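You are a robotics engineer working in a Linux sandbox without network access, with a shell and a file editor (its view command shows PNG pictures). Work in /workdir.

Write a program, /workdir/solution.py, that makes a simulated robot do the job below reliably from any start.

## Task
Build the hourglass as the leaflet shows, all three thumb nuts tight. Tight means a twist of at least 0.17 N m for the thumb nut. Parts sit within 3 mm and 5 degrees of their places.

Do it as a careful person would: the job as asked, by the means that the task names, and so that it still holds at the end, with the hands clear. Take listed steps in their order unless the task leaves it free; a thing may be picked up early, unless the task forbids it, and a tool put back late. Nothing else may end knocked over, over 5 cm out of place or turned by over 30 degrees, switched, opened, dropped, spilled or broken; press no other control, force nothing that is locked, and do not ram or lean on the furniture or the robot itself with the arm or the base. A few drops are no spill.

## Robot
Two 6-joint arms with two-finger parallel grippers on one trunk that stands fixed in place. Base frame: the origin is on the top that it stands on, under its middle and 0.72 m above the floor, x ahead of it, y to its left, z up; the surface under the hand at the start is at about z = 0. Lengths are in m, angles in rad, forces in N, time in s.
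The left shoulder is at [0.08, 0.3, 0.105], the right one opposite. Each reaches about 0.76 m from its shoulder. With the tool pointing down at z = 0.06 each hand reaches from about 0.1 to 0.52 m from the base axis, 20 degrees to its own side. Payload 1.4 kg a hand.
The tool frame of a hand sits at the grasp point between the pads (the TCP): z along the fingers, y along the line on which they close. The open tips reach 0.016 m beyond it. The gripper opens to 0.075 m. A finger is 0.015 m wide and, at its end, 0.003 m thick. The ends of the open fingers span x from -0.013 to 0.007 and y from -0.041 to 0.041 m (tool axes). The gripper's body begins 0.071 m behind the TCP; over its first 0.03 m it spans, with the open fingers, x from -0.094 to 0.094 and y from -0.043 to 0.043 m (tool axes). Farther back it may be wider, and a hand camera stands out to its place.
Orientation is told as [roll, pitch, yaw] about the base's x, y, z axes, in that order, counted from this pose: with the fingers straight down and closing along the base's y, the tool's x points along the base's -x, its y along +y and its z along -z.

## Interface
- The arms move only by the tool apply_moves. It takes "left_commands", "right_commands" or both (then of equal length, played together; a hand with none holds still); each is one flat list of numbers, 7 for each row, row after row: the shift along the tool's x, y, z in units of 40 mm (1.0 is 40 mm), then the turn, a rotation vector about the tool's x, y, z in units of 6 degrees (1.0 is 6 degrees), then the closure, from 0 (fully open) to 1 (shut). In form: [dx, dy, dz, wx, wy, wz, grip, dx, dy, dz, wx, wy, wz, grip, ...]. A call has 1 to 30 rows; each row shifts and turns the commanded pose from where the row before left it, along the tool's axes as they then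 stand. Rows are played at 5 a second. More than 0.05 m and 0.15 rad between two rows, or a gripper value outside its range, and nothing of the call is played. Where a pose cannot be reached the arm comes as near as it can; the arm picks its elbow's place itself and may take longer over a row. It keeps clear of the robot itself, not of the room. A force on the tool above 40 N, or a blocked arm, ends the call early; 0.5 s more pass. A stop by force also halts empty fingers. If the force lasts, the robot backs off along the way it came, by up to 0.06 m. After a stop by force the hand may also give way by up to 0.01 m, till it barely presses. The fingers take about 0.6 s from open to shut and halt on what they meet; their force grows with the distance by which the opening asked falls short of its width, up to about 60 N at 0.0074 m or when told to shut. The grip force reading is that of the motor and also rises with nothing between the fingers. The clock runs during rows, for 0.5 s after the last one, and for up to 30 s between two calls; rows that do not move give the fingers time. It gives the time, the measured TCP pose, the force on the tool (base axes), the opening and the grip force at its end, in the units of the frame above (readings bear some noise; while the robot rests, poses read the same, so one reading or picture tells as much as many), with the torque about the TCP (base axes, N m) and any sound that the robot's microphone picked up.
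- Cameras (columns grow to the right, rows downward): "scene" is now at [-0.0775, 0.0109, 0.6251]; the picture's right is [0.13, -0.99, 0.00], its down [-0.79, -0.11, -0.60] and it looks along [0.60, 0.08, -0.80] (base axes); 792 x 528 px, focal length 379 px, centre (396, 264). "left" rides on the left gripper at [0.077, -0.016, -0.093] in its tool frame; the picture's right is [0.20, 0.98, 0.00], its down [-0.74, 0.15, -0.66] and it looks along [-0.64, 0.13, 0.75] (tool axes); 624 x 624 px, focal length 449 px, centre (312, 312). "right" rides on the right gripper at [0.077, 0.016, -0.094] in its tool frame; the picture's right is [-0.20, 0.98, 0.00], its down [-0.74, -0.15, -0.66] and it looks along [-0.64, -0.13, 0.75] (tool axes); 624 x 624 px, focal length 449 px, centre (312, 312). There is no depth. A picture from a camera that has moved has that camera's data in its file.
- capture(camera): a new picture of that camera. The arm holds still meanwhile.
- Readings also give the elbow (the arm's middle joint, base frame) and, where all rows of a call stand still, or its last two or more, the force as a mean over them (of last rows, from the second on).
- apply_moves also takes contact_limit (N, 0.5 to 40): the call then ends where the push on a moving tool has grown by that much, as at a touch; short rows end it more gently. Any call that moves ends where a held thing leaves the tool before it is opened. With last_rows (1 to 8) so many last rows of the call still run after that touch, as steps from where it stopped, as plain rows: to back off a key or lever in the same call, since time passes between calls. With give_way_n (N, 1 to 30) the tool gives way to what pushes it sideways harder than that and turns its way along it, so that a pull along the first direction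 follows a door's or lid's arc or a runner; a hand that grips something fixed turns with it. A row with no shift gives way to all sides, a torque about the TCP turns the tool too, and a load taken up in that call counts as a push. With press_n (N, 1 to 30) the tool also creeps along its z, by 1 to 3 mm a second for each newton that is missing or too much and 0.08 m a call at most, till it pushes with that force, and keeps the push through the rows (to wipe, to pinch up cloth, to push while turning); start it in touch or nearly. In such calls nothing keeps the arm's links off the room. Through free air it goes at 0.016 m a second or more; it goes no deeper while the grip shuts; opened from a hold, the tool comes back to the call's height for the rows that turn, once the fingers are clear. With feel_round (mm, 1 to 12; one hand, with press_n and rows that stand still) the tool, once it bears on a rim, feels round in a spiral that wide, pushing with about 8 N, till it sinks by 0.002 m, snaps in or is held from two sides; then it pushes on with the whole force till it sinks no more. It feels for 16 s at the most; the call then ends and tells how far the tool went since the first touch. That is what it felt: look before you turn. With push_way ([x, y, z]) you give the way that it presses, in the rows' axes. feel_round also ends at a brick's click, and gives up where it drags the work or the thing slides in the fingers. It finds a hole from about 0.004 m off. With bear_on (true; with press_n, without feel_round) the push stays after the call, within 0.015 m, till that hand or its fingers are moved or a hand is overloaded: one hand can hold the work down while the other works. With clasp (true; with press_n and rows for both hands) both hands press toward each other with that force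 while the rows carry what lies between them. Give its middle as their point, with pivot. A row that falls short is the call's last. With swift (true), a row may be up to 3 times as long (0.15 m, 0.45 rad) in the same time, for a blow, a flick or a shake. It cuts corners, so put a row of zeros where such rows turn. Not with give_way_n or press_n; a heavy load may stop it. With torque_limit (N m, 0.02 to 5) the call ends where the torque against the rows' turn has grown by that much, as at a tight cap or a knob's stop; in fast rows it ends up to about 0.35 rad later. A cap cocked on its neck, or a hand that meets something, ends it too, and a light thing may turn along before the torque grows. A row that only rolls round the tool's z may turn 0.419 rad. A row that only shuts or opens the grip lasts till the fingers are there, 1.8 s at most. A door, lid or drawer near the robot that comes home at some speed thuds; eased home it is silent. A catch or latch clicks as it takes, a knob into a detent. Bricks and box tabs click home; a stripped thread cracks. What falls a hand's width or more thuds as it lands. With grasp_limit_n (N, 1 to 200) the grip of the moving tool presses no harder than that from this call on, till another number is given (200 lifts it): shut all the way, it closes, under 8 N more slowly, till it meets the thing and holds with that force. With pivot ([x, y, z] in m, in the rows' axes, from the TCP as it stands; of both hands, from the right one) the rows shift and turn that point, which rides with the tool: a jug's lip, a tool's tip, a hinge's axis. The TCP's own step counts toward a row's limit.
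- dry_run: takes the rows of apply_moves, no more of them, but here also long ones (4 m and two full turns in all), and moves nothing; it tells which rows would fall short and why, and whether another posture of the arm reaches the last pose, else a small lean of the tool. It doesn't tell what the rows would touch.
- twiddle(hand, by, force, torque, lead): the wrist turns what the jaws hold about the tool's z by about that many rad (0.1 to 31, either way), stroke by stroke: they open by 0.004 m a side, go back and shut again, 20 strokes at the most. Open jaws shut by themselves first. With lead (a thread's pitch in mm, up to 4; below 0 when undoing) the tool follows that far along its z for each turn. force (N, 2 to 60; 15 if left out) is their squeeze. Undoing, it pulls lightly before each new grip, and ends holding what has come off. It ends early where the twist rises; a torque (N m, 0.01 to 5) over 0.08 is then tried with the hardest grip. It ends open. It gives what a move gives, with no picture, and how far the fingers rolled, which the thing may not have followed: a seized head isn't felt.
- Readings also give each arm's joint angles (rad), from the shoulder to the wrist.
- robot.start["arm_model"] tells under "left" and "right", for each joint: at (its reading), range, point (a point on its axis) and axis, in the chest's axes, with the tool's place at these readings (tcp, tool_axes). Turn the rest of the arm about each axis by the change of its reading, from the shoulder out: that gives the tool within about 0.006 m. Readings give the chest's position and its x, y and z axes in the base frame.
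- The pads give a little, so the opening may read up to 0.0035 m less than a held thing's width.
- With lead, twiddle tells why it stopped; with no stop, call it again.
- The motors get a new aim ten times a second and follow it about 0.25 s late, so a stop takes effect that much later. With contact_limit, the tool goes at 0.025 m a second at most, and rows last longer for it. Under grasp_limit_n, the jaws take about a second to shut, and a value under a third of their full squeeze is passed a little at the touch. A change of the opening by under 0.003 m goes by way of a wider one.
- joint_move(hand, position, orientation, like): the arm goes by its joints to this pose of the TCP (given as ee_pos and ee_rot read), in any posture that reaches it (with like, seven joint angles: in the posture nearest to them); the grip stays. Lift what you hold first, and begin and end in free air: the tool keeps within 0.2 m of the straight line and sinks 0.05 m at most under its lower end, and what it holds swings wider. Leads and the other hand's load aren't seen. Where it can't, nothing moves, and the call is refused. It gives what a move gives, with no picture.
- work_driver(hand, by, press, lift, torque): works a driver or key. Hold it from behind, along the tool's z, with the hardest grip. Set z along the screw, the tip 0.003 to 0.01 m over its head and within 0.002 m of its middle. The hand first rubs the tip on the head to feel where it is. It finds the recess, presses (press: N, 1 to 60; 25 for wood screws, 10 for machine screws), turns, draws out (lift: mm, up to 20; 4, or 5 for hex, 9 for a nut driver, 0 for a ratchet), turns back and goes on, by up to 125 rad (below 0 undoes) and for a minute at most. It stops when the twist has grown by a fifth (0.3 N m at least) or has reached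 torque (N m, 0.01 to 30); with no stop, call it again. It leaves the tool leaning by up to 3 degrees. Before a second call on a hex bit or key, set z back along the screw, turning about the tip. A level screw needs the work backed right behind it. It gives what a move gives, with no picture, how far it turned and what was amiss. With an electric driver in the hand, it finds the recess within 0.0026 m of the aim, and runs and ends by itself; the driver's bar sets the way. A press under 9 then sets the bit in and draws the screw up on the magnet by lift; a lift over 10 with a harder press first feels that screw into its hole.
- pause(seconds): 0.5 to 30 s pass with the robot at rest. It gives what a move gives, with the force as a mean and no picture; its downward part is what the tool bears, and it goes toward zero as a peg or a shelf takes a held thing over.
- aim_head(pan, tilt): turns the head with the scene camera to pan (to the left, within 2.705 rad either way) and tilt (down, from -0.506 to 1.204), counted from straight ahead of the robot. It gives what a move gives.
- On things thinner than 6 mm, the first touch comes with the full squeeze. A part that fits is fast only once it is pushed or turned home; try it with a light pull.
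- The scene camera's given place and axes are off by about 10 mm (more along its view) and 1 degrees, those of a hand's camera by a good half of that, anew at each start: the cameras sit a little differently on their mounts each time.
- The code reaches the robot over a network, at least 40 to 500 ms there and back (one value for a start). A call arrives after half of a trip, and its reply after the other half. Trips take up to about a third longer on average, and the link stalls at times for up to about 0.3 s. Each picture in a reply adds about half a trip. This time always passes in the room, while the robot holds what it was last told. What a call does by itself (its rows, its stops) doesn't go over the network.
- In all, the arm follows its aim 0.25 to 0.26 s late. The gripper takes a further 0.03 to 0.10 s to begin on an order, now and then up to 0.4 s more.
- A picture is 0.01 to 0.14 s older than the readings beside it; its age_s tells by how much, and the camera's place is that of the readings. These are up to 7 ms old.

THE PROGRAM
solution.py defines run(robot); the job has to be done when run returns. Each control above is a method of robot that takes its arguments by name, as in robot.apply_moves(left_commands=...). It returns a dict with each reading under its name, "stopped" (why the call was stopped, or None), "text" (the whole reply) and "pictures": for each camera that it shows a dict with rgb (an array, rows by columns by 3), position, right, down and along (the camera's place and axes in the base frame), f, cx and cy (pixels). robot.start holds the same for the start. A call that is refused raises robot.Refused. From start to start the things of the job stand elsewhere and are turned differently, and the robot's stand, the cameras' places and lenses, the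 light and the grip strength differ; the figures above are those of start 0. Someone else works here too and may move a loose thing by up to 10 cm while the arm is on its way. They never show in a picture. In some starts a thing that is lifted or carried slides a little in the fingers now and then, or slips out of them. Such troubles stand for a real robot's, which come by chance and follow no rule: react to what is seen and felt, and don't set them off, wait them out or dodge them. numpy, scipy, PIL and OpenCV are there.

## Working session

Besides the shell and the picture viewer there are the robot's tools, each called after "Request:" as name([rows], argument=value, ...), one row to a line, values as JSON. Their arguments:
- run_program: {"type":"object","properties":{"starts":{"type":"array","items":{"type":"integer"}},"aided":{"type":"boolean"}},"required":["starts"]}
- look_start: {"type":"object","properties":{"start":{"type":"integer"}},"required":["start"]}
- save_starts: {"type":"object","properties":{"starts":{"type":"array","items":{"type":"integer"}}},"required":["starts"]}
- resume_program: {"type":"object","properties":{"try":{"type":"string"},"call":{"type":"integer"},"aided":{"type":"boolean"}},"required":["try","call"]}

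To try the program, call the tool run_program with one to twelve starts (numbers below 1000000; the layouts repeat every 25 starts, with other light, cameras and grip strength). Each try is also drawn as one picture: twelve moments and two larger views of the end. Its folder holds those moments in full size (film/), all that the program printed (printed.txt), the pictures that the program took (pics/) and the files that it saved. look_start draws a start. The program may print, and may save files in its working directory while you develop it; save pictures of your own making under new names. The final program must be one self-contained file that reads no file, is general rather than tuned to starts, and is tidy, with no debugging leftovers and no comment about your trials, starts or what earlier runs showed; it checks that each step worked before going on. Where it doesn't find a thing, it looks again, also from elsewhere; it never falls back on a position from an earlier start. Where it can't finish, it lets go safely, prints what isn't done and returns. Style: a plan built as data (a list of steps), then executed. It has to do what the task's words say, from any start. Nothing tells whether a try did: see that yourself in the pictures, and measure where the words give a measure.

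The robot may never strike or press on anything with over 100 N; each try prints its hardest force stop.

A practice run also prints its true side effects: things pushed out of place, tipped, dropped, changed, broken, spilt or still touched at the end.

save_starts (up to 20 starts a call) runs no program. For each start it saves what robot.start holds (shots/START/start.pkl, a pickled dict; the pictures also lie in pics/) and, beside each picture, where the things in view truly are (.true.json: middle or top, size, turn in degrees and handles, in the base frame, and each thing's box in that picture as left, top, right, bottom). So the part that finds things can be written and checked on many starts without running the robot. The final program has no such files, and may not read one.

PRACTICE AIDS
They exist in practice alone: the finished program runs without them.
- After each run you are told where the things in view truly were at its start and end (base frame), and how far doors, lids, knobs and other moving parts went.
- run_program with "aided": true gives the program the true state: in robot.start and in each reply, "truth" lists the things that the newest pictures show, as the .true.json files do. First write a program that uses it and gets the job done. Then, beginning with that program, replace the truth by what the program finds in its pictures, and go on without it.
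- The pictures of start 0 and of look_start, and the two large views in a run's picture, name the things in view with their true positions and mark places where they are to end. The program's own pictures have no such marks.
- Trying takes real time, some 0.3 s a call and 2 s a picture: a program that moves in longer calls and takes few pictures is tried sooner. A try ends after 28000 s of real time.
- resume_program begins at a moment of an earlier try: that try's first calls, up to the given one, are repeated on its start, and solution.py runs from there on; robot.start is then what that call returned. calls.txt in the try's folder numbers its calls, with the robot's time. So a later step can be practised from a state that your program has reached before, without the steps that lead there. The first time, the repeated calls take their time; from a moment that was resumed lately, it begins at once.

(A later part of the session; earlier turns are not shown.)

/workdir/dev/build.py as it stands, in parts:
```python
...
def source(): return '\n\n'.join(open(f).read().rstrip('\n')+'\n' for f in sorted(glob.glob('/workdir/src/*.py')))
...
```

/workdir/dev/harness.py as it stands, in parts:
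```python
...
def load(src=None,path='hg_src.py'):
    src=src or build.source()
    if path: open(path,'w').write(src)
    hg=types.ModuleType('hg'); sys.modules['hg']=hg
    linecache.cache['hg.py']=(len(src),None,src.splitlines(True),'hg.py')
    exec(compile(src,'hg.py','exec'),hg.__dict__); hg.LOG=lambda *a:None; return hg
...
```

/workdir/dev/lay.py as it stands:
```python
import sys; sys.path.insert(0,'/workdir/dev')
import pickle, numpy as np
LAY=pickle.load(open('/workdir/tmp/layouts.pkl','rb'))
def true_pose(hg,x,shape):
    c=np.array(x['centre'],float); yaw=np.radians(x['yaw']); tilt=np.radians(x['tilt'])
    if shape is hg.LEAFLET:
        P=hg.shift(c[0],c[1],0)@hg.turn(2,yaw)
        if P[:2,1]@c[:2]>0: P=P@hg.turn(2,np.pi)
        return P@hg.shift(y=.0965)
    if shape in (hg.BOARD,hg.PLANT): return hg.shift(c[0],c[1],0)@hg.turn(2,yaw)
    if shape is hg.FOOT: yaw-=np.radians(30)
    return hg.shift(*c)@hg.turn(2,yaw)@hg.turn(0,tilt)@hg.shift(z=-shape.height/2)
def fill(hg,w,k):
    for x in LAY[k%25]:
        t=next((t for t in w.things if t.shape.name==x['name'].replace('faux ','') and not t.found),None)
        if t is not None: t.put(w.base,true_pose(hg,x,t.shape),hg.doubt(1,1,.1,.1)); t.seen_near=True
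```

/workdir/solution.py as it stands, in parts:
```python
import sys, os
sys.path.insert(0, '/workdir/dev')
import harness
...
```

```bash
cd /workdir; cat src/90_scout.py
```

```text
# ---------------------------------------------------------------- scouting

CLEAR_RAYS = unit(np.array([[0, -0.28, 1], [0, -0.52, 1], [-0.4, -0.45, 1], [0.4, -0.45, 1]]))
SEARCH_ORDER = (FOOT, TOP, LEAFLET, PLANT, COLUMN, BOARD, BULB, CORK, COLLAR, NUT)
PARKED = np.array([0.0, -0.22, 1.2, 1.5, 0.0, 0.0])
TABLE_SPOTS = np.array(list(itertools.product(np.arange(-0.05, 0.85, 0.05),
                                              np.arange(-0.9, 0.9, 0.05), [0.01])))


class Scout:
    """Brings the cameras to where they can see what is needed."""

    def __init__(self, world, movers):
        self.world, self.movers = world, movers
        self.parked, self.calibrated, self.at_work = set(), set(), None
        self.hopes = np.ones(len(TABLE_SPOTS))   # that something there has been overlooked

    def lift_hands(self):
        self.world.take_in("scene", self.world.robot.start["pictures"]["scene"])
        self.comb(SEARCH_ORDER[:4])
        for mover in self.movers.values():
            mover.rise()

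    def survey(self):
        """Finds the parts, first with the head's camera and then from nearer by."""
        world = self.world
        self.sweep_head(SEARCH_ORDER[:7], (0.7, -0.7))
        for mover in self.movers.values():
            self.park(mover)
        self.sweep_head(SEARCH_ORDER, (-0.55, 0.1, 0.7))
        if not world.foot.found:
            self.search(FOOT)
        mover = self.nearest(world.foot.middle)
        with contextlib.suppress(Trouble):
            self.ready(next(other for other in self.movers.values() if other is not mover))
        self.ready(mover)
        for thing in world.found():
            if thing.found and not thing.seen_near and thing.shape not in SCENERY:
                if norm(thing.middle - mover.arm.base) < 0.75:
                    self.view(mover, thing.middle, 0.3, thing)
                    self.comb(SEARCH_ORDER)
        for thing in world.things:
            if not thing.found and thing.shape not in SCENERY:
                with contextlib.suppress(Trouble):
                    self.search(thing.shape)

    def nearest(self, point):
        """The arm for looking at a point; one that is at work is preferred."""
        return min(self.movers.values(), key=lambda mover: norm(point - mover.arm.base)
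                   + 0.1 * (mover in self.parked) - 0.15 * (mover in self.calibrated))

    def make_way(self, mover):
        for other in self.movers.values():
            if other is not mover:
                self.park(other)
        self.parked.discard(mover)
        self.at_work = mover

    def ready(self, mover):
        """Clears the other arm away, and learns this one's errors if they are not known."""
        self.make_way(mover)
        eyes = []
        for views in range(8 * (mover not in self.calibrated)):
            self.view(mover, self.world.foot.middle, 0.3, self.world.foot, eyes)
            self.comb(SEARCH_ORDER)
            if views >= 2 and mover.arm.knows_tips and self.world.sees(self.world.foot):
                self.calibrated.add(mover)
                break
            if not self.world.foot.found:
                break
        if mover not in self.calibrated:
            raise Trouble("the hand's camera doesn't make out the foot")

    def park(self, mover):
        """Folds an arm up and turns it aside."""
        if mover in self.parked:
            return
        postures = np.tile(PARKED, (14, 1))
        postures[:, 0] = mover.arm.sign * np.arange(14) * 0.11
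        clear = mover.room().clearance(postures)
        mover.travel(postures[(clear + 10 * MM * abs(postures[:, 0])).argmax()])
        self.parked.add(mover)

    def glance(self, point):
        """Looks at a point with the head's camera."""
        way = point - self.world.head.pose[:3, 3]
        self.world.robot.aim_head(pan=float(heading(way)),
                                  tilt=float(min(np.arctan2(-way[2], norm(way[:2])), 1.2)))
        self.world.look("scene")

    def sweep_head(self, shapes, pans):
        for pan in pans:
            self.world.robot.aim_head(pan=pan, tilt=0.9)
            self.world.look("scene")
            self.comb(shapes)

    def comb(self, shapes, fallen=(), around=None):
        """Forgets what is not where it was, and searches the last picture for these shapes."""
        world = self.world
        for thing in world.found():
            built_on = thing is world.foot and world.bulb.fitted
            if thing.parent is world.base and not built_on:
                if thing.misses > min(thing.sightings - 1, 1) or world.is_false(thing):
                    world.forget(thing)
        for shape in shapes:
            columns = [thing.middle for thing in world.loose(COLUMN)]
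            if shape is not BOARD:
                world.discover(shape, around=around)
            elif columns:
                world.discover(shape, around=np.median(columns, 0))
            if shape in fallen or shape is BULB and world.pictures > 3:
                world.discover(shape, True, around)
        if NUT in fallen:
            world.discover_on_top()
        spots = carry(inverse(world.camera.pose), TABLE_SPOTS)
        seen = world.matcher(None).visible(spots)
        self.hopes[seen] *= np.clip(1.3 * norm(spots[seen]) - 0.25, 0.15, 0.9)

    def view(self, mover, point, distance, thing=None, eyes=None):
        """Looks at a point with a hand's camera, from elsewhere than the eyes listed."""
        eyes = [] if eyes is None else eyes

        def dislike(rays):
            return 8 * (rays[:, 2] + 0.75) ** 2 + sum(
                9 * np.exp(-norm(rays - unit(point - eye)) / 0.4) for eye in eyes)

        gap = None if mover.arm.knows_tips else FULL_GAP
        posture = self.vantage(mover, point, distance, dislike, [thing], gap)
        if posture is not None:
            self.make_way(mover)
            with contextlib.suppress(Barred):
                mover.travel(posture, gap)
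        self.world.look(mover.arm.side)
        eyes.append(mover.arm.camera.pose[:3, 3])

    def study(self, nut):
        """Tells from several sides how a nut lies; from any one side it looks much alike.

        One that is in line with a rod can only be upright.
        """
        world, mover, eyes = self.world, self.nearest(nut.middle), []
        rests, totals = nut_rests(nut.parent is world.foot), 0.0
        for views in range(1, 6):
            nut.loosen(doubt(2))
            self.view(mover, nut.middle, 0.16, nut, eyes)
            sightings = world.try_rests(nut, nut.middle, rests, MARKED_NUT)
            totals = totals + np.array([sighting.support for sighting in sightings])
            middle = (nut.pose_in(world.foot) @ shift(z=NUT.height / 2))[:2, 3]
            best = 0 if norm(RODS - middle).min() < 6 * MM else totals.argmax()
            if views >= 3 and totals[best] > 1.8 and sightings[best].support > 0.6:
                world.lay(nut, rests[best], sightings[best])
                self.view(mover, nut.middle, 0.16, nut, eyes[-1:])
                break
        nut.doubtful = False

    def watch(self, mover, point):
        """Brings the other hand's camera to see from the side what this hand does at a point."""
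        view = unit((point - mover.arm.camera.pose[:3, 3]) * [1, 1, 0])

        def dislike(rays):
            return 30 * (rays @ view) ** 2 + 20 * (rays[:, 2] + 0.35) ** 2

        for other in self.calibrated - {mover}:
            posture = self.vantage(other, point, 0.22, dislike, [self.world.foot, mover.arm.held])
            if posture is not None:
                self.parked.discard(other)
                with contextlib.suppress(Trouble):
                    other.travel(posture)

    def eyes(self):
        """The cameras of the hands that are not parked, that of the hand at work first."""
        movers = [mover for mover in self.movers.values() if mover not in self.parked]
        return [mover.arm.side for mover in sorted(movers, key=lambda mover: mover is not self.at_work)]

    def vantage(self, mover, point, distance, dislike, things, gap=None):
        """A posture from which the hand's camera sees the things at a point, if there is one."""
        arm = mover.arm
        axes, spots, sizes = np.indices((len(HAND_AXES), len(CLEAR_RAYS), 4)).reshape(3, -1)
        cameras, scales = (HAND_AXES @ arm.camera.local)[axes], 1.3 ** sizes
        rays = dot(cameras[:, :3, :3], CLEAR_RAYS[spots, None])
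        cameras[:, :3, 3] = point - rays * distance * scales[:, None]
        tools = cameras @ inverse(arm.camera.local)
        postures, spare = arm.solve(tools)
        costs = (6 * scales + 2 * norm((postures - arm.joints) * LEVERS) + 2 * (spots > 0)
                 + dislike(rays) + 100 * np.maximum(0.2 - tools[:, 2, 3], 0) ** 1.5
                 + 10 * np.maximum(abs(postures[:, 0]) - 1.2, 0)
                 + np.where((spare > 0.08) & (tools[:, 2, 3] > 0.12), 0, np.inf))
        ranking = costs.argsort()[:np.isfinite(costs).sum()]
        for best in ranking[:300], ranking[300::len(ranking) // 600 + 1]:
            clear = mover.room(gap).clearance(postures[best]) if len(best) else np.zeros(1)
            if clear.max() > 8 * MM:
                break
        else:
            return None
        wanted = 20 * MM if mover in self.calibrated else 45 * MM
        costs = costs[best] + 1000 * np.maximum(wanted - clear, 0) + 100 * (clear <= 8 * MM)
        screens = [(solid, other.pose) for other in self.world.found() if other not in things
                   for solid in other.shape.solids]
        screens += [(solid, other.frames[link] @ local) for other in self.world.arms.values()
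                    if other.held for _, link, local, solid in other.body(other.gap)]
        for solid, pose in screens:
            local = carry(inverse(pose), np.vstack([point, cameras[best, :3, 3]]))
            costs += 4 * solid.crosses(local[0], local[1:], 8 * MM)
        return postures[best[costs.argmin()]]

    def search(self, shape, around=None):
        """Looks where it is most likely to be, until one more thing of this shape is found."""
        world = self.world
        missing = sum(not thing.found for thing in world.all_of(shape))
        self.hopes = np.maximum(self.hopes / self.hopes[world.in_reach(TABLE_SPOTS)].max(), 0.02)
        if around is not None:
            self.hopes += 10 * np.exp(-(norm(TABLE_SPOTS[:, :2] - around[:2]) / 0.12) ** 2)
        eyes = []
        on_top = ["top"] * (shape is NUT and world.top.fitted)
        for eye in on_top + 3 * ["hand"] * world.foot.found + on_top + 3 * ["head"] + 9 * ["hand"]:
            spot = self.likeliest_spot(shape)
            if eye == "top":
                spot = world.top.middle
                self.view(self.nearest(spot), spot, 0.2, world.top, eyes)
            elif eye == "head":
                for mover in self.movers.values():
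                    self.park(mover)
                self.glance(spot)
            else:
                self.view(self.nearest(spot), spot, 0.33, eyes=eyes)
            self.hopes[norm(TABLE_SPOTS - spot) < 0.1] *= 0.5
            self.comb(SEARCH_ORDER, fallen=[shape])
            if sum(not thing.found for thing in world.all_of(shape)) < missing:
                return
        raise Trouble(f"a {shape.name} is nowhere to be seen")

    def reconsider(self, part):
        """Looks anew at a part that can't be taken; it may be something else that looks like one."""
        world, place, eyes = self.world, part.middle, []
        for _ in range(2):
            self.view(self.nearest(place), place, 0.25, part, eyes)
            self.comb(SEARCH_ORDER)
        part.doubtful = True
        if part.found and part.parent is world.base:
            world.lookalikes.append(part.middle)
            world.forget(part)
            try:
                self.search(part.shape)
            except Trouble:
                place = min(world.lookalikes, key=lambda spot: norm(spot - world.foot.middle))
                world.lookalikes.clear()
                self.search(part.shape, place)

    def likeliest_spot(self, shape):
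        world = self.world
        middle = np.mean(world.bench, 0) if world.bench else np.array([0.35, 0, 0])
        odds = (self.hopes * world.in_reach(TABLE_SPOTS, spread_of(shape))
                * np.exp(-(norm(TABLE_SPOTS - middle) / 0.3) ** 2))
        nearness = np.exp(-(norm(TABLE_SPOTS - TABLE_SPOTS[:, None]) / 0.1) ** 2)
        return TABLE_SPOTS[(nearness @ odds).argmax()]
```

```bash
cd /workdir; cat > dev/final.py <<'EOF'
import sys,re
sys.path.insert(0,'/workdir/dev'); import build
src = re.sub(r'\n *LOG\(.*','',build.source())
open('/workdir/solution.py','w').write(src)
print(len(src.splitlines()), 'lines; LOG' , 'LOG' in src, max(map(len,src.splitlines())))
EOF
python3 dev/final.py; python3 -c "import solution; print('ok')"; cp -r src tmp/src_031; cat src/95_plan.py src/80_room.py; ls runs runs/030* | head -60
```

```text
3390 lines; LOG False 105
ok
# -------------------------------------------------------------------- plan

TRIES = 9


@dataclass
class Step:
    title: str
    skill: object
    seat: Seat = None


def for_each_rod(title, skill, shape, level):
    return [Step(f"{title} {rod + 1}", skill, on_rod(shape, rod, level)) for rod in range(3)]


PLAN = [
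    Step("lift the hands clear", Builder.lift_hands),
    Step("find the parts", Builder.survey),
    Step("lay a cork ring in the foot's recess", Builder.slide_in,
         between_rods(CORK, RECESS_FLOOR, 5 * MM)),
    Step("stand the bulb in the ring", Builder.fit,
         between_rods(BULB, BULB_LEVEL, 11 * MM, mate=CORK)),
    Step("put the other cork ring on the bulb", Builder.fit,
         from_above(CORK, 0, 0, UPPER_RING_LEVEL, 10 * MM, mate=BULB)),
    *for_each_rod("put a collar on rod", Builder.fit, COLLAR, FOOT_HEIGHT),
    *for_each_rod("put a column on rod", Builder.fit, COLUMN, COLUMN_LEVEL),
    Step("put the marble top on", Builder.cover,
         from_above(TOP, 0, 0, TOP_LEVEL, ROD_TOP - TOP_LEVEL)),
    *for_each_rod("screw a thumb nut onto rod", Builder.screw_on, NUT, NUT_LEVEL),
    *for_each_rod("tighten the thumb nut on rod", Builder.tighten, NUT, NUT_LEVEL),
]


def attempt(builder, step):
    """Does the step, again after a trouble; raises the last trouble if no try works."""
    for tries_left in reversed(range(TRIES)):
        try:
            return step.skill(builder, step.seat)
        except Trouble as trouble:
            if not tries_left:
                raise
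            print(f"  {trouble}; trying again")
            with contextlib.suppress(Trouble):
                builder.recover(step.seat)


def run(robot):
    builder, pending = Builder(robot), list(PLAN)
    try:
        while pending:
            attempt(builder, pending[0])
            pending.pop(0)
        print("The hourglass is built.")
    except (Trouble, robot.Refused) as trouble:
        print(f"Stopped: {trouble}. Not done: {'; '.join(step.title for step in pending)}.")
    builder.let_go()
# -------------------------------------------------------------------- room

AMPLE = 50 * MM
CARRY_HEIGHT = 0.27   # a part is carried no higher than this where there is a choice
PADDING = {"link": 6 * MM, "palm": 0.0, "camera": 5 * MM, "finger": 0.0, "tip": 0.0}
DRAWN_IN = (-0.6, 1.7, 1.45, 0.0)   # from the shoulder to the wrist, for turning past a wall
HEAD_POLE = np.array([[0, 0, 0.02, 0.055], [-0.04, 0, 0.62, 0.08]]
                     + [[-0.03, 0, z, 0.045] for z in np.arange(0.08, 0.58, 0.04)])


def balls_of(shape, pose, padding=0.0):
    return np.c_[carry(pose, shape.balls[:, :3]), shape.balls[:, 3] + padding]


def gap_to_balls(body, poses, balls):
    """For each pose of a solid or a load, how far it is from the nearest ball."""
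    gaps = np.full(len(poses), AMPLE)
    centres = carry(poses, body.centre[None])[:, 0]
    reach = body.radius + AMPLE + balls[:, 3]
    near = ((balls[:, :3] + reach[:, None] > centres.min(0))
            & (balls[:, :3] - reach[:, None] < centres.max(0))).all(1)
    balls, reach = balls[near], reach[near]
    squares = (dot(centres, centres)[:, None] - 2 * centres @ balls[:, :3].T
               + dot(balls[:, :3], balls[:, :3]))
    i, j = np.nonzero(squares < reach ** 2)
    local = np.einsum("ki,kij->kj", balls[j, :3] - poses[i, :3, 3], poses[i, :3, :3])
    np.minimum.at(gaps, i, body.distance(local) - balls[j, 3])
    return gaps


class Room:
    """The room about one arm.

    The load is a (thing, pose in the tool) that the hand carries. The fingers may
    come up to the touched things; the fingertips and the load to the grazed ones.
    Only such a hand, or a straddling one, may have things between its open fingers;
    the other arm is taken to be parked meanwhile.
    """

    def __init__(self, world, arm, gap, load=None, touched=(), grazed=(), straddling=False):
        self.arm, self.wall = arm, world.wall()
        self.landing = bool(touched or grazed)
        self.parts = arm.body(gap)
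        if load is not None:
            self.parts += [("load", TOOL, load[1], solid) for solid in load[0].shape.solids]
        elif not (straddling or self.landing) and gap > MM:
            between_fingers = Solid.box((-0.02, 0.007), (-gap / 2, gap / 2), (-0.07, 0.012))
            self.parts.append(("tip", TOOL, np.eye(4), between_fingers))
        fixed = [HEAD_POLE] + [other.balls(parked=self.landing)
                               for other in world.arms.values() if other is not arm]
        fixed += [balls_of(thing.shape, thing.missed_at) for thing in world.things
                  if not thing.found and thing.missed_at is not None]
        things = {thing: balls_of(thing.shape, thing.pose, world.padding(thing))
                  for thing in world.found() if load is None or thing is not load[0]}
        spared = {"finger": touched, "tip": [*touched, *grazed], "load": grazed}
        self.balls = {name: np.vstack(fixed + [balls for thing, balls in things.items()
                                               if thing not in spared.get(name, ())])
                      for name in [*PADDING, "load"]}

    def self_clearance(self, joints):
        """For each posture, how far it is from one that the robot would refuse."""
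        least = self.arm.guard_gaps(joints - self.arm.errors[0])
        for posture in self.arm.barred:
            least = np.minimum(least, sweep(posture, joints) - 25 * MM)
        return least

    def clearance(self, joints):
        """For each posture, the least distance to anything; below 0 where it collides."""
        frames = link_frames(self.arm.base, joints.reshape(-1, 6))
        wrist_out = dot(frames[:, 4, :3, 3] - self.arm.base, frames[:, 0, :3, 0])
        least = np.minimum(self.self_clearance(joints.reshape(-1, 6)),
                           np.minimum(AMPLE, wrist_out - 40 * MM))
        for name, link, local, solid in self.parts:
            poses = frames[:, link] @ local
            corners = carry(poses, solid.corners)
            gaps = [gap_to_balls(solid, poses, self.balls[name]),
                    (corners @ self.wall[:3] + self.wall[3]).min(1)]
            if link > 1:
                grazing = self.landing and name in ("tip", "load")
                gaps.append(corners[..., 2].min(1) + 12 * MM * grazing)
            least = np.minimum(least, np.min(gaps, 0) - PADDING.get(name, 0.0))
        return least.reshape(joints.shape[:-1])

    def route(self, start, goal):
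        """Postures from the start to the goal, by way of raised postures where that is safer.

        Gives None if no free way is found.
        """
        ends = np.array([start, goal])
        floors = self.clearance(ends) - 1.5 * MM
        dice, costs = np.random.default_rng(len(self.arm.barred)), {}

        def leg(a, b):
            """The postures on a straight leg, their clearances, and which of them will do."""
            postures = between(a, b, 12 * MM)
            clear = self.clearance(postures)
            floor = (floors + 0.07 * sweep(ends, postures[:, None])).min(1)
            return postures, clear, clear > np.minimum(floor, 5 * MM)

        def cost(corners):
            total = 0.0
            for a, b in zip(corners, corners[1:]):
                key = (a.tobytes(), b.tobytes())
                if key not in costs:
                    postures, clear, free = leg(a, b)
                    risk = 1 + 40 * np.exp(-np.maximum(clear, 0) / (10 * MM))
                    if self.arm.held:
                        heights = link_frames(self.arm.base, postures)[:, TOOL, 2, 3]
                        risk += 30 * np.maximum(heights - CARRY_HEIGHT, 0)
                    costs[key] = risk.mean() * sweep(a, b) if free.all() else np.inf
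                total += costs[key]
                if total >= best_cost:
                    break
            return total

        def raised(joints, angle):
            return np.clip(joints - [0, angle, 0, 0, 0, 0], LOWEST + 0.05, HIGHEST - 0.05)

        lifts = sorted(itertools.product((0, 0.2, 0.45, 0.8), repeat=2), key=sum)
        best, best_cost = None, np.inf
        for i, lift in zip(range(100), itertools.cycle(lifts)):
            vias = [raised(start, lift[0]), raised(goal, lift[1])]
            if i >= len(lifts):
                if best is not None and (i > 60 or best_cost < 0.3 + 4 * sweep(start, goal)):
                    break
                if i < 60 or i % 3:
                    vias.insert(1, raised(sum(vias) / 2 + 0.35 * dice.standard_normal(6), 0.2))
                else:
                    vias[1:1] = [np.r_[via[0], DRAWN_IN, via[5]] for via in vias]
            corners = [start, *vias, goal]
            total = cost(corners)
            if total < best_cost:
                best, best_cost = corners, total
        if best is None:
            best = grow_trees(start, goal, leg, dice)
            if best is None:
                return None
            for _ in range(4 * len(best)):
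                i, j = sorted(dice.integers(len(best), size=2))
                if j > i + 1 and cost([best[i], best[j]]) < cost(best[i:j + 1]):
                    best[i + 1:j] = []
        return np.vstack([between(a, b, 12 * MM) for a, b in zip(best, best[1:]) if (a != b).any()]
                         or [goal])


def grow_trees(start, goal, leg, dice):
    """Grows a tree of free ways from either end; gives the corners of the way where they meet."""
    trees = [[[start]], [[goal]]]
    for i in range(700):
        order = trees[::(-1) ** i]
        target = order[0][dice.integers(len(order[0]))][-1] + 0.5 * dice.standard_normal(6)
        target = np.clip(target, LOWEST + 0.08, HIGHEST - 0.08)
        for tree in order:
            way = tree[sweep(np.array([way[-1] for way in tree]), target).argmin()]
            postures, _, free = leg(way[-1], target)
            count = len(free) if free.all() else free.argmin() - 1
            if count < 1:
                break
            target = postures[count - 1]
            tree.append(way + [target])
        else:
            if free.all():
                return trees[0][-1] + trees[1][-1][-2::-1]
    return None


LEVERS = np.array([0.42, 0.42, 0.4, 0.25, 0.2, 0.13])


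def sweep(start, goal):
    """About how far the hand moves between two postures."""
    return norm((goal - start) * LEVERS)


def between(start, goal, step):
    count = int(sweep(start, goal) / step) + 1
    return np.linspace(start, goal, count + 1)[1:]
runs:
003_start0
004_start1
004_start4
004_start7
004_start8
005_start1
005_start9
006_start1
008_start1
008_start26
008_start9
009_start9
010_start1
010_start3
010_start9
011_start0
011_start1
011_start26
011_start9
012_start1
012_start10
012_start11
012_start13
012_start19
012_start23
012_start4
012_start5
013_start1
013_start5
013_start9
014_start7
014_start9
015_start27
015_start28
015_start29
015_start31
015_start37
015_start39
015_start42
015_start45
015_start47
016_start39
017_start50
017_start51
017_start55
017_start59
017_start60
017_start61
017_start63
017_start65
017_start66
017_start68
017_start71
017_start74
018_start1
018_start9
019_start1
019_start13
019_start9
```

```bash
cd /workdir; cat src/82_motion.py; cat dev/mock.py | head -150
```

```text
# ------------------------------------------------------------------ motion

FRICTION = np.array([0.006, 0.013, 0.014, 0.017, 0.013, 0.012])   # as a lag, rad
STIFFNESS = np.array([80, 80, 80, 10, 10, 10])
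STEP_SCATTER = np.array([0.002, 0.0022, 0.0028, 0.0022, 0.002, 0.0013])
LEAST_STEP = 0.0015
ROW_UNITS = np.repeat([40 * MM, 6 * DEG], 3)
JOINT_SETS = np.array(list(itertools.product((False, True), repeat=6))[1:])
FAST, GENTLE, SLOW = 42 * MM, 22 * MM, 7 * MM   # for each row


class Mover:
    """Drives one arm. Its joints are soft and stick, so each is aimed beyond its goal."""

    def __init__(self, world, arm):
        self.world, self.robot, self.arm = world, world.robot, arm
        self.aims = arm.motors.copy()
        self.ways = np.zeros(6, int)                            # how each joint last moved
        self.lags = np.array([0 * FRICTION, FRICTION, -FRICTION])   # indexed by way
        self.closure = 1 - min(arm.gap / FULL_GAP, 1)
        self.reading = None
        self.calls = 0   # since the aims were last set outright

    def room(self, gap=None, straddling=False):
        held = self.arm.held
        return Room(self.world, self.arm, gap or self.arm.gap, held and (held, held.local),
                    straddling=straddling)

    def play(self, aims, **options):
        """Sends the motors' aims, one for each row."""
        arm, steps = self.arm, [self.aims]
        for aim in aims:
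            whole = twist_to(arm.tool_at(aim), arm.tool_at(steps[-1]))
            count = int(max(norm(whole[:3]) / 0.045, norm(whole[3:]) / 0.135)) + 1
            steps += list(np.linspace(steps[-1], aim, count + 1)[1:])
        for chunk in np.array_split(steps[1:], (len(steps) + 28) // 30):
            tools = arm.tool_at(np.vstack([self.aims, chunk]))
            rows = [[*twist_to(step, np.eye(4)) / ROW_UNITS, self.closure]
                    for step in inverse(tools[:-1]) @ tools[1:]]
            commands = {arm.side + "_commands": np.ravel(rows).tolist()}
            if sweep(self.aims, chunk).max() > 30 * MM or arm.guard_gaps(chunk).min() < 10 * MM:
                self.rehearse(commands, chunk)
            self.reading, self.aims = self.robot.apply_moves(**commands, **options), chunk[-1]
            for either in self.world.arms.values():
                either.read(self.reading)
            self.calls += 1
            if self.reading["stopped"] or "out of reach" in self.reading["text"]:
                why = self.reading["stopped"] or "out of reach"
                self.aims = arm.motors.copy()
                self.restart()
                raise Stopped(f"the {arm.side} arm was stopped: {why}")

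    def rehearse(self, commands, aims):
        """Asks the robot whether it can play these rows."""
        answer = self.robot.dry_run(**commands).get(self.arm.side + " hand would fall short")
        first = re.search(r"row (\d+)", str(answer))
        if first:
            arm = self.arm
            arm.barred.append(aims[int(first[1]) - 1] + arm.joints - arm.motors)
            raise Barred(f"the {arm.side} arm can't go the way that was planned")

    def restart(self):
        """Makes the place where the hand is its aim."""
        side, motors = self.arm.side, self.arm.solve(self.arm.told_pose(self.reading))[0]
        with contextlib.suppress(self.robot.Refused):
            self.arm.read(self.robot.joint_move(
                hand=side, position=list(self.reading[side + "_ee_pos"]),
                orientation=list(self.reading[side + "_ee_rot"]),
                like=list(self.reading[side + "_joint angles"])))
            self.aims, self.ways, self.calls = motors, np.zeros(6, int), 0

    def refresh(self):
        """The sum of many rows drifts from the robot's own; a restart now and then ends that."""
        if self.calls > 30 and not self.is_laden():
            self.restart()

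    def is_laden(self):
        return self.arm.held is not None and self.arm.held.shape.mass > 0.1

    def sag(self, joints):
        return self.arm.load_torques(joints) / STIFFNESS

    def lag(self):
        """How far each joint is aimed beyond where it is, apart from the load's weight."""
        return self.aims + self.sag(self.arm.joints) - self.arm.motors

    def twist(self):
        """The clockwise torque about the vertical that the hand is read to exert."""
        return self.reading[self.arm.side + "_ft_torque"][Z]

    def follow(self, postures, pace=GENTLE, free=True, **options):
        """Moves through true postures at a pace, or a pace for each posture."""
        postures = np.vstack([self.arm.joints, postures])
        lengths = np.r_[0, np.cumsum(norm(np.diff(postures, axis=0) * LEVERS) + 1e-9)]
        paces = np.broadcast_to(pace, len(postures) - 1)
        aims, reached, moved, mark = [], postures[0], np.zeros(6, bool), 0.0
        before = self.arm.motors
        while mark < lengths[-1]:
            ahead = (lengths[1:] >= mark) & (lengths[:-1] <= mark + 50 * MM)
            mark += min(paces[ahead].min(), 10 * MM + mark, 3 * MM + 0.55 * (lengths[-1] - mark))
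            joints = np.array([np.interp(mark, lengths, column) for column in postures.T])
            change = joints - reached
            going = (abs(change) > LEAST_STEP) | (moved & (change * self.ways > 0))
            self.ways = np.where(going, np.sign(change).astype(int), self.ways)
            reached, moved = np.where(going, joints, reached), moved | going
            aim = self.arm.motors_for(reached) + self.lags[self.ways, range(6)] - self.sag(reached)
            aims.append(np.clip(np.where(moved, aim, self.aims), LOWEST, HIGHEST))
        self.play(aims + aims[-1:], **options)
        if free:
            went = (self.arm.motors - before) * self.ways > LEAST_STEP
            self.learn_lags(self.ways * went, self.lag())

    def learn_lags(self, ways, lags):
        """Takes in how far short of their aims the joints stopped that went these ways."""
        lags = np.clip(lags, (ways - 1.2) * FRICTION, (ways + 1.2) * FRICTION)
        self.lags[ways, range(6)] += 0.5 * (lags - self.lags[ways, range(6)])

    def travel(self, goal, gap=None):
        """Goes to a posture by a way that keeps clear of everything, with the jaws set so."""
        arm = self.arm
        gap = arm.gap if gap is None else gap
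        widest = max(gap, arm.gap)
        if not arm.held and self.room(widest).clearance(arm.joints) < 6 * MM:
            self.withdraw(widest)
        if abs(gap - arm.gap) > 2 * MM:
            if self.room(widest).clearance(arm.joints) < 0:
                raise Trouble("there is no room to move the fingers")
            self.open_to(gap)
        self.refresh()
        fastest = GENTLE if arm.held else FAST
        for _ in range(6):
            room = self.room()
            postures = room.route(arm.joints, goal)
            if postures is not None:
                with contextlib.suppress(Barred):
                    paces = np.clip(SLOW + 0.8 * room.clearance(postures), SLOW, fastest)
                    return self.follow(postures, paces)
            cramped = room.clearance(arm.joints) < 6 * MM
            if self.room().clearance(goal) < 0 or postures is None and not cramped:
                break
            if cramped:
                self.withdraw()
        arm.barred.append(goal)
        raise Barred(f"there is no free way for the {arm.side} arm")

    def glide(self, tools, pace=GENTLE, free=True, **options):
        """Moves the tool along straight lines through these poses."""
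        poses = [self.arm.pose]
        for tool in np.reshape(tools, (-1, 4, 4)):
            whole = twist_to(tool, poses[-1])
            count = int(norm(whole[:3]) / (15 * MM) + norm(whole[3:]) / 0.1) + 1
            poses += list(nudge(poses[-1], np.linspace(0, 1, count + 1)[1:, None] * whole))
        postures, spare = self.arm.solve(np.array(poses[1:]))
        if spare.min() < -0.01:
            raise Trouble("the hand can't go straight on from here")
        self.follow(postures, pace, free, **options)

    def withdraw(self, gap=None):
        """Draws the hand straight out of a tight spot, to where it has room for this gap."""
        back = -self.arm.pose[:3, 2]
        level = unit(back * [1, 1, 0])
        ways = unit(np.array([UP, back, UP + back, level + 0.2 * UP, level + UP]))
        lengths = np.arange(5, 200, 10) * MM
        tools = shift(*(ways[:, None] * lengths[:, None]).T).swapaxes(0, 1) @ self.arm.pose
        postures, spare = self.arm.solve(tools)
        clear = self.room(straddling=True).clearance(postures)
        costs = np.cumsum(np.where(spare > 0.02, np.exp(-clear / (4 * MM)) + 0.1, np.inf), 1)
        costs += 30 * np.exp(-self.room(gap).clearance(postures) / (10 * MM))
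        way, end = np.unravel_index(costs.argmin(), costs.shape)
        if np.isfinite(costs[way, end]):
            self.follow(postures[way, :end + 1], GENTLE * 0.7)

    def rise(self, height=0.29):
        """Lifts the hand straight up; it must lean outward to get so high."""
        start, postures = self.arm.pose, []
        outward = turn(Z, self.arm.joints[0])
        leans = outward @ turn(Y, -np.arange(0, 1.2, 0.01)) @ inverse(outward)
        for z in np.linspace(start[2, 3], height, 12)[1:]:
            tools = leans @ start
            tools[:, :3, 3] = *start[:2, 3], z
            joints, spare = self.arm.solve(tools)
            postures.append(joints[(spare > 0.04).argmax()])
        self.follow(np.array(postures))

    def settle(self, goal, point, scale, nudges=7):
        """Brings the tool to the goal by nudging as few joints as will do.

        The scale maps an error, as a twist about the point, to one that is small
        enough below 1. Gives whether it became so. Between the nudges each joint is
        aimed where it is, so that its friction holds it.
        """
        arm, scale = self.arm, scale @ twist_about(point)
        for _ in range(nudges):
            error = scale @ twist_about(-arm.pose[:3, 3]) @ twist_to(goal, arm.pose)
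            if norm(error) < 1:
                return True
            steps, before = self.best_steps(scale @ arm.twists, error), arm.motors
            ways, self.ways = np.sign(steps).astype(int), np.zeros(6, int)
            self.lags[0] = (self.lags[1] + self.lags[-1]) / 2
            wanted = before + steps - self.sag(arm.joints)
            push = wanted + self.lags[ways, range(6)]
            self.play(np.clip(4 * [push] + [wanted + self.lags[0]], LOWEST, HIGHEST))
            self.learn_lags(ways, push + self.sag(arm.joints) - arm.motors)
        return False

    @staticmethod
    def best_steps(effects, error):
        """Steps that undo the error, counting what each joint adds by stopping inexactly."""
        columns = effects * JOINT_SETS[:, None]
        rows = np.swapaxes(columns, 1, 2)
        steps = np.linalg.solve(rows @ columns + np.eye(6) / 0.05 ** 2, rows @ error[:, None])
        left = error - (columns @ steps)[..., 0]
        scatter = STEP_SCATTER * norm(rows)
        return steps[(dot(left, left) + dot(scatter, scatter)).argmin(), :, 0]

    def shut(self, force):
        self.closure = 1.0
        self.play([self.aims] * 2, grasp_limit_n=force)

    def open_to(self, gap):
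        self.closure = 1 - min(gap / FULL_GAP, 1)
        self.play([self.aims])


def tolerance(across, up, tilt, spin):
    """A scale for Mover.settle, from mm and degrees."""
    return np.diag(1 / doubt(across, up, tilt, spin))
"""kinematic mock of the robot with ideal vision: logic checks only.  python3 dev/mock.py layout"""
import sys, os; sys.path.insert(0,'/workdir/dev')
import harness, numpy as np
from lay import LAY, true_pose
k=int(sys.argv[1]); d='/workdir/tmp/mock/%d'%k+os.environ.get('NUT',''); os.system('rm -rf '+d); os.makedirs(d); os.chdir(d)
hg=harness.load(); from hg import *
import pickle
rng=np.random.default_rng(k+int(os.environ.get('SEED',0)))
class T:
    def __init__(s,shape,pose): s.shape,s.pose=shape,pose; s.on=None
class A: pass
class Mock:
    class Refused(Exception): pass
    def __init__(s):
        st=pickle.load(open('/workdir/shots/%d/start.pkl'%k,'rb')); s.t=0
        s.things=[T(sh,true_pose(hg,x,sh)) for x in LAY[k%25] for sh in set(INVENTORY) if sh.name==x['name'].replace('faux ','')]
        if k%25==0: s.things.append(T(COLUMN,shift(.61,.404,.008)))
        if k%25==6: s.things.append(T(CORK,shift(.3,.43,0)))
        s.foot=next(t for t in s.things if t.shape is FOOT); s.arms={}; s.w=World(type('R',(),{'start':st}))
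        for side,a in s.w.arms.items():
            m=s.arms[side]=A(); m.a=a; m.motors=a.motors.copy(); m.cmd=a.tool_at(a.motors); m.bias=rng.normal(size=6)*OFFSET_DOUBT*.8; m.gap=.075; m.held=None; m.loaded=False
            m.cam=nudge(a.mount,rng.normal(size=6)*doubt(4,4,.3,.3)); m.fr=FRICTION*rng.uniform(.7,1.3,6)
        s.cam0=st['pictures']['scene']; s.pan0,s.tilt0=s.pan,s.tilt=st['head pan, tilt']; s.camerr=rng.normal(size=6)*doubt(5,10,.5,.5); s.worst={}
        hands={e:s.reply(e)['pictures'][e] for e in ('left','right')}; s.start=s.reply('scene'); s.start['pictures'].update(hands)
    def tool(s,m): return m.a.tool_at(m.motors+m.bias)
    def reply(s,eye=None):
        r={'stopped':None,'time_s':s.t,'text':'','pictures':{}}
        for side,m in s.arms.items():
            P=m.a.tool_at(m.motors); R=(P@inverse(POINT_DOWN))[:3,:3]
            r.update({side+'_ee_pos':P[:3,3].tolist(),side+'_ee_rot':[np.arctan2(R[2,1],R[2,2]),-np.arcsin(R[2,0]),np.arctan2(R[1,0],R[0,0])],side+'_finger_gap':m.gap,
                      side+'_ft_torque':[0,0,.05+getattr(m.held,'tw',0)],side+'_wrist_force':[0,0,0],side+'_joint angles':list(np.insert(m.motors*[-m.a.sign,1,1,1,-m.a.sign,-m.a.sign]+[0,0,0,0,np.pi/2,0],2,0))})
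        r['truth']=[{'name':t.shape.name,'centre':(t.pose@shift(z=t.shape.height/2))[:3,3],'yaw':0,'tilt':np.degrees(lean(t.pose))} for t in s.things if t.shape not in SCENERY]
        if eye:
            if eye=='scene':
                c=s.cam0; P=camera_pose(c['position'],[c['right'],c['down'],c['along']]); H=lambda p,t:shift(-.04,0,.6)@turn(Z,p)@turn(Y,t)
                P=H(s.pan,s.tilt)@inverse(H(s.pan0,s.tilt0))@P; s.eye=P@nudge(np.eye(4),s.camerr); f,W,Hh=379,792,528
            else: m=s.arms[eye]; P=m.a.tool_at(m.motors)@m.a.mount; s.eye=s.tool(m)@m.cam; f,W,Hh=449,624,624; s.hand=m
            r['pictures'][eye]=dict(position=P[:3,3],right=P[:3,0],down=P[:3,1],along=P[:3,2],f=f,cx=W/2,cy=Hh/2,size=(W,Hh))
        return r
    def capture(s,camera): s.t+=.4; return s.reply(camera)
    def aim_head(s,pan,tilt): s.pan,s.tilt=pan,tilt; s.t+=1; return s.reply()
    def joint_move(s,**kw):
        m=s.arms[kw['hand']]; m.cmd=m.a.tool_at(m.motors); return s.reply()
    def dry_run(s,**kw):
        for side,m in s.arms.items():
            cmd=m.cmd
            for i,row in enumerate(np.reshape(kw.get(side+'_commands',[]),(-1,7))):
                cmd=cmd@nudge(np.eye(4),np.r_[row[:3]*.04,row[3:6]*6*DEG])
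                if m.a.guard_gaps(m.a.solve(cmd)[0][None])[0]<-.001: return {'stopped':None,side+' hand would fall short':'row %d'%(i+1)}
        return {'stopped':None}
    def pause(s,seconds): s.t+=seconds; return s.reply()
    def drop(s,t):
        L=inverse(s.foot.pose)@t.pose; xy=L[:2,3]; rod=RODS[norm(RODS-xy).argmin()]; z=0; upright=lean(t.pose)<.6
        if t.shape in (COLLAR,COLUMN,NUT) and norm(rod-xy)<.005: xy=rod; z={COLLAR:.018,COLUMN:.043,NUT:min(.179,t.pose[2,3]) if t.on else .179}[t.shape]; t.on=True
        elif norm(xy)<.005: xy=0*xy; z={CORK:.155 if L[2,3]>.1 else .013,BULB:.014,TOP:.161}[t.shape]
        elif norm(xy)<.067: z=.018
        if z==0 and not upright and lean(t.pose)<2.2:
            c=(t.pose@shift(z=t.shape.height/2))[:3,3]; spy_log('MOCK lay',(c[2]-t.shape.radius)*1000,np.degrees(lean(t.pose)))
            t.pose=shift(c[0],c[1],t.shape.radius)@turn(Z,heading(t.pose[:3,2]))@turn(Y,np.pi/2)@shift(z=-t.shape.height/2)
        if upright:
            if abs(t.pose[2,3]-z)>.006: spy_log('MOCK fall %s %.0f mm'%(t.shape.name,(t.pose[2,3]-z)*1000))
            t.pose=s.foot.pose@shift(*xy,z)@turn(Z,heading(L[:3,0]))
    def apply_moves(s,**kw):
        s.t+=.9
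        for side,m in s.arms.items():
            for row in np.reshape(kw.get(side+'_commands',[]),(-1,7)):
                if norm(row[:3])*.04>.05 or norm(row[3:6])*6*DEG>.15: raise s.Refused('row too long')
                s.t+=.2; m.cmd=m.cmd@nudge(np.eye(4),np.r_[row[:3]*.04,row[3:6]*6*DEG]); aim,spare=m.a.solve(m.cmd)
                m.loaded=bool(m.held) and (m.loaded or norm(row[:6])>1e-3)
                if m.loaded and not m.held.on: aim=aim+m.a.torques_of(aim,[(TOOL,m.held.shape.mass*1.05,(m.inhand@shift(z=min(m.held.shape.height/2,.05)))[:3,3])])/STIFFNESS
                if spare<-.02: spy_log('MOCK unreachable',aim)
                m.motors=np.clip(m.motors,aim-m.fr*rng.uniform(.93,1.07,6),aim+m.fr*rng.uniform(.93,1.07,6)); tool=s.tool(m); gap=.075*(1-row[6])
                if m.held:
                    t=m.held
                    if t.shape is NUT and t.on:
                        spin=heading(tool[:3,1])
                        if t.pose[2,3]<=.173: t.tw=min(.3,getattr(t,'tw',0)+max(0,-wrap(spin-m.spin))/DEG*.0046)
                        t.pose[2,3]=max(.173,t.pose[2,3]+wrap(spin-m.spin)/(2*np.pi)*MM); m.spin=spin
                        if getattr(t,'tw',0)>.12 and 'torque_limit' in kw:
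                            m.cmd=m.a.tool_at(m.motors); return dict(s.reply(),stopped='torque')
                    else: t.pose=tool@m.inhand
                    if gap>m.gap+.001: s.drop(t); m.held=None
                if not m.held:
                    if gap<m.gap-.001:
                        for t in s.things:
                            if t.shape in GRIPS:
                                w=GRIPS[t.shape][0].width; L=inverse(tool)@t.pose; pad=(inverse(L)@shift(*PAD))[:3,3]
                                if t.shape is BULB and pad[2]<.138: w=.056
                                off=norm(pad[:2])-(.0415 if t.shape is TOP else 0)
                                if gap<w<m.gap and abs(off)<.012 and -.002<pad[2]<t.shape.height+.008:
                                    if t.shape is not TOP and not (t.shape is NUT and t.on): t.pose=shift(*-tool[:3,1]*(L@shift(z=pad[2]))[1,3])@t.pose
                                    if t.shape in (NUT,COLLAR) and not t.on:
                                        L=inverse(tool)@t.pose; a=np.arcsin(L[1,2]); ax=unit(cross(L[:3,2],np.eye(3)[1])); t.pose=tool@shift(*PAD)@nudge(np.eye(4),np.r_[0,0,0,-a*ax])@shift(*-PAD)@L
                                    m.held=t; m.inhand=inverse(tool)@t.pose; m.gap=w-.001; m.spin=heading(tool[:3,1])
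                    if not m.held: m.gap=gap
                if m.gap<.002:
                    for t in s.things:
                        if t.shape is CORK and abs(t.pose[2,3]-.018)<1e-4:
                            P=carry(tool,SHUT_FINGERS); v=(t.pose[:3,3]-P[P[:,2]<.03])[:,:2]
                            if len(v) and norm(v).min()<.02:
                                u=v[norm(v).argmin()]; t.pose[:2,3]+=unit(u)*(.02-norm(u))
                                if norm((t.pose-s.foot.pose)[:2,3])<.003: t.pose[:3,3]=*s.foot.pose[:2,3],.013
                if (m.gap>.07 or m.gap<.002) and not m.held:
                    for t in s.things:
                        if t.shape in (COLLAR,NUT,CORK) and abs(t.pose[2,3])<.002 and lean(t.pose)<.1:
                            P=carry(tool,SHUT_FINGERS+np.sign(SHUT_FINGERS[:,[1]])*[0,m.gap/2,0]); v=(t.pose[:3,3]-P[P[:,2]<t.shape.height])[:,:2]
                            if len(v) and norm(v).min()<t.shape.radius:
                                u=v[norm(v).argmin()]; t.pose[:2,3]+=unit(u)*(t.shape.radius-norm(u))
                fr=link_frames(m.a.base,m.motors+m.bias)
                for t in s.things:
                    if t is m.held: continue
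                    B=balls_of(t.shape,t.pose)
                    for name,link,local,solid in m.a.body(m.gap):
                        g=gap_to_balls(solid,(fr[link]@local)[None],B)[0]
                        if g<-.001 and not (name=='tip' and t.shape is not FOOT): spy_log('MOCK touch',name,t.shape.name,'%.1f'%(g*1000))
        return s.reply()
def spy_log(*a): hg.LOG(*a)
M=Mock()
def pic(s,shot): s.size=np.array(shot['size']); s.focal=shot['f']; s.centre=np.array([shot['cx'],shot['cy']])-.5
hg.Picture.__init__=pic; hg.World.learn_table_tone=lambda s:None
def aligned(t,pose):
    P=inverse(M.eye)@t.pose; per={FOOT:120*DEG,TOP:120*DEG,BOARD:np.pi,LEAFLET:2*np.pi}.get(t.shape); a=heading((inverse(P)@pose)[:3,0])
    return P@turn(Z,a if per is None else per*round(a/per))
def fit(s,pose,cov):
    if len(s.outline(pose)[0])<8: return Sighting(pose)
    C=[inverse(M.hand.cam)] if s.shape is OPEN_FINGERS else [aligned(t,pose) for t in M.things if t.shape is (NUT if s.shape is MARKED_NUT else s.shape)]
    miss=Sighting(pose,s.outline(pose)[3],.1,0)
    if not C: return miss
    P=min(C,key=lambda P:norm((P-pose)[:3,3])); e=twist_to(P,pose)
    if e@np.linalg.solve(cov+np.diag(doubt(1,1,1,1)**2),e)>30: return miss
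    pts,ac,b,shown=s.outline(P)
    if len(pts)<8: return Sighting(pose)
    R=s.sensitivity(P,pts,ac); w=np.minimum(1,s.shape.spacing*s.picture.focal/pts[:,2]/4)/.36; w*=min(1,130/w.sum()); I=R.T@(w[:,None]*R)
    return Sighting(P,shown,.85,.5,len(pts),I,.5*R.T@(np.sqrt(w)*rng.normal(size=len(w))),pts.mean(0))
hg.Matcher.fit=fit
def cand(s,shape,rests,table,tiles,size):
    out=[]
    for t in M.things:
        if t.shape is shape and len(tiles) and norm(tiles-t.pose[:2,3]).min()<size and not any(m.held is t for m in M.arms.values()):
            r=min(rests,key=lambda r:norm(r.pose[:3,2]-t.pose[:3,2]))
            if norm(r.pose[:3,2]-t.pose[:3,2])<.4 and t.pose[2,3]<.04: out.append((inverse(M.eye)@t.pose,r))
    return out
hg.World.candidates=cand
def dot_(s):
    for t in M.things:
        miss=[n for n in s.all_of(NUT) if n.local is None]
        if t.shape is NUT and t.pose[2,3]>.15 and miss and s.sees(s.top) and not any(n.found and norm(n.pose[:3,3]-t.pose[:3,3])<.03 for n in s.all_of(NUT)):
            mid=(s.camera.pose@inverse(M.eye)@t.pose@shift(z=.009))[:3,3]; S=s.try_rests(miss[0],mid,nut_rests(True),NUT); b=np.argmax([x.support for x in S]); s.lay(miss[0],nut_rests(True)[b],S[b]); spy_log('MOCK on top',S[b].support)
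hg.World.discover_on_top=dot_
MODE=os.environ.get('NUT'); nut0=next(t for t in M.things if t.shape is NUT)
```

```bash
cd /workdir; ls shots | tr '\n' ' '; ls shots/20 shots/20/pics; ls runs | tail -30 | tr '\n' ' '; cat shots/20/pics/*scene*.true.json | python3 -c "
import json,sys
d=json.load(sys.stdin)
for t in (d if isinstance(d,list) else d.get('things',d)): print(t)
" | cut -c1-220; (time python3 dev/mock.py 20 "list(range(12))") 2>&1 | tail -8
```

```text
0 1 10 11 12 13 14 15 16 17 18 19 2 20 21 22 23 24 26 29 3 32 33 36 37 4 42 48 5 54 58 6 7 8 9 shots/20:
pics
start.pkl

shots/20/pics:
000_left.json
000_left.png
000_left.true.json
000_right.json
000_right.png
000_right.true.json
000_scene.json
000_scene.png
000_scene.true.json
028_start47 028_start49 028_start50 028_start53 028_start56 028_start57 029_start100 029_start101 029_start102 029_start103 029_start104 029_start105 029_start106 029_start107 029_start108 029_start109 029_start110 029_start111 030_start103 030_start107 030_start87 030_start88 030_start89 030_start90 030_start92 030_start93 030_start94 030_start95 030_start97 030_start98 {'name': 'marble foot', 'centre': [0.356, 0.209, 0.092], 'size': [0.134, 0.134, 0.184], 'yaw': -131.0, 'tilt': 0, 'foot_top_z': [0.0, 0.184], 'box': [326, 179, 386, 269]}
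{'name': 'glass bulb', 'centre': [0.696, 0.285, 0.076], 'size': [0.057, 0.054, 0.152], 'yaw': -144.0, 'tilt': 0, 'foot_top_z': [0.0, 0.152], 'box': [350, 108, 373, 159]}
{'name': 'cork ring', 'centre': [0.537, 0.17, 0.006], 'size': [0.04, 0.04, 0.012], 'yaw': -132.0, 'tilt': 0, 'foot_top_z': [0.0, 0.012], 'box': [383, 190, 397, 203]}
{'name': 'cork ring', 'centre': [0.311, 0.327, 0.006], 'size': [0.04, 0.04, 0.012], 'yaw': -109.0, 'tilt': 0, 'foot_top_z': [0.0, 0.012], 'box': [299, 244, 316, 260]}
{'name': 'marble top', 'centre': [0.286, -0.039, 0.006], 'size': [0.132, 0.134, 0.012], 'yaw': -135.0, 'tilt': 0, 'foot_top_z': [0.0, 0.012], 'box': [427, 260, 488, 314]}
{'name': 'brass collar', 'centre': [0.21, 0.037, 0.013], 'size': [0.021, 0.021, 0.025], 'yaw': 55.0, 'tilt': 0, 'foot_top_z': [0.0, 0.025], 'box': [414, 302, 424, 316]}
{'name': 'walnut column', 'centre': [0.594, 0.381, 0.067], 'size': [0.017, 0.017, 0.118], 'yaw': -129.0, 'tilt': 0, 'foot_top_z': [0.008, 0.126]}
{'name': 'brass collar', 'centre': [0.441, 0.088, 0.013], 'size': [0.021, 0.021, 0.025], 'yaw': -136.0, 'tilt': 0, 'foot_top_z': [0.0, 0.025], 'box': [409, 219, 418, 231]}
{'name': 'walnut column', 'centre': [0.556, 0.334, 0.067], 'size': [0.017, 0.017, 0.118], 'yaw': -129.0, 'tilt': 0, 'foot_top_z': [0.008, 0.126], 'box': [329, 166, 336, 185]}
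{'name': 'brass collar', 'centre': [0.194, 0.233, 0.013], 'size': [0.021, 0.021, 0.025], 'yaw': -47.0, 'tilt': 0, 'foot_top_z': [0.0, 0.025], 'box': [323, 293, 335, 306]}
{'name': 'walnut column', 'centre': [0.519, 0.287, 0.067], 'size': [0.017, 0.017, 0.118], 'yaw': -129.0, 'tilt': 0, 'foot_top_z': [0.008, 0.126], 'box': [337, 160, 350, 197]}
{'name': 'thumb nut', 'centre': [0.18, -0.122, 0.009], 'size': [0.025, 0.025, 0.018], 'yaw': -153.0, 'tilt': 0, 'foot_top_z': [0.0, 0.018], 'box': [487, 330, 501, 344]}
{'name': 'thumb nut', 'centre': [0.341, 0.064, 0.009], 'size': [0.025, 0.025, 0.018], 'yaw': 91.0, 'tilt': 0, 'foot_top_z': [0.0, 0.018], 'box': [411, 253, 422, 265]}
{'name': 'thumb nut', 'centre': [0.281, 0.139, 0.009], 'size': [0.025, 0.025, 0.018], 'yaw': -145.0, 'tilt': 0, 'foot_top_z': [0.0, 0.018], 'box': [374, 269, 385, 281]}
{'name': 'parts board', 'centre': [0.587, 0.309, 0.012], 'size': [0.18, 0.14, 0.024], 'yaw': -129.0, 'tilt': 0, 'foot_top_z': [0.0, 0.024], 'box': [311, 158, 385, 207]}
{'name': 'leaflet', 'centre': [0.561, -0.024, 0.133], 'size': [0.42, 0.193, 0.265], 'yaw': -135.0, 'tilt': 0, 'foot_top_z': [0.0, 0.265], 'box': [390, 62, 582, 270]}
The hourglass is built.
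step 11 calls 525 t 732 cpu 34 retries 0

real	0m36.088s
user	0m34.116s
sys	0m0.254s
```

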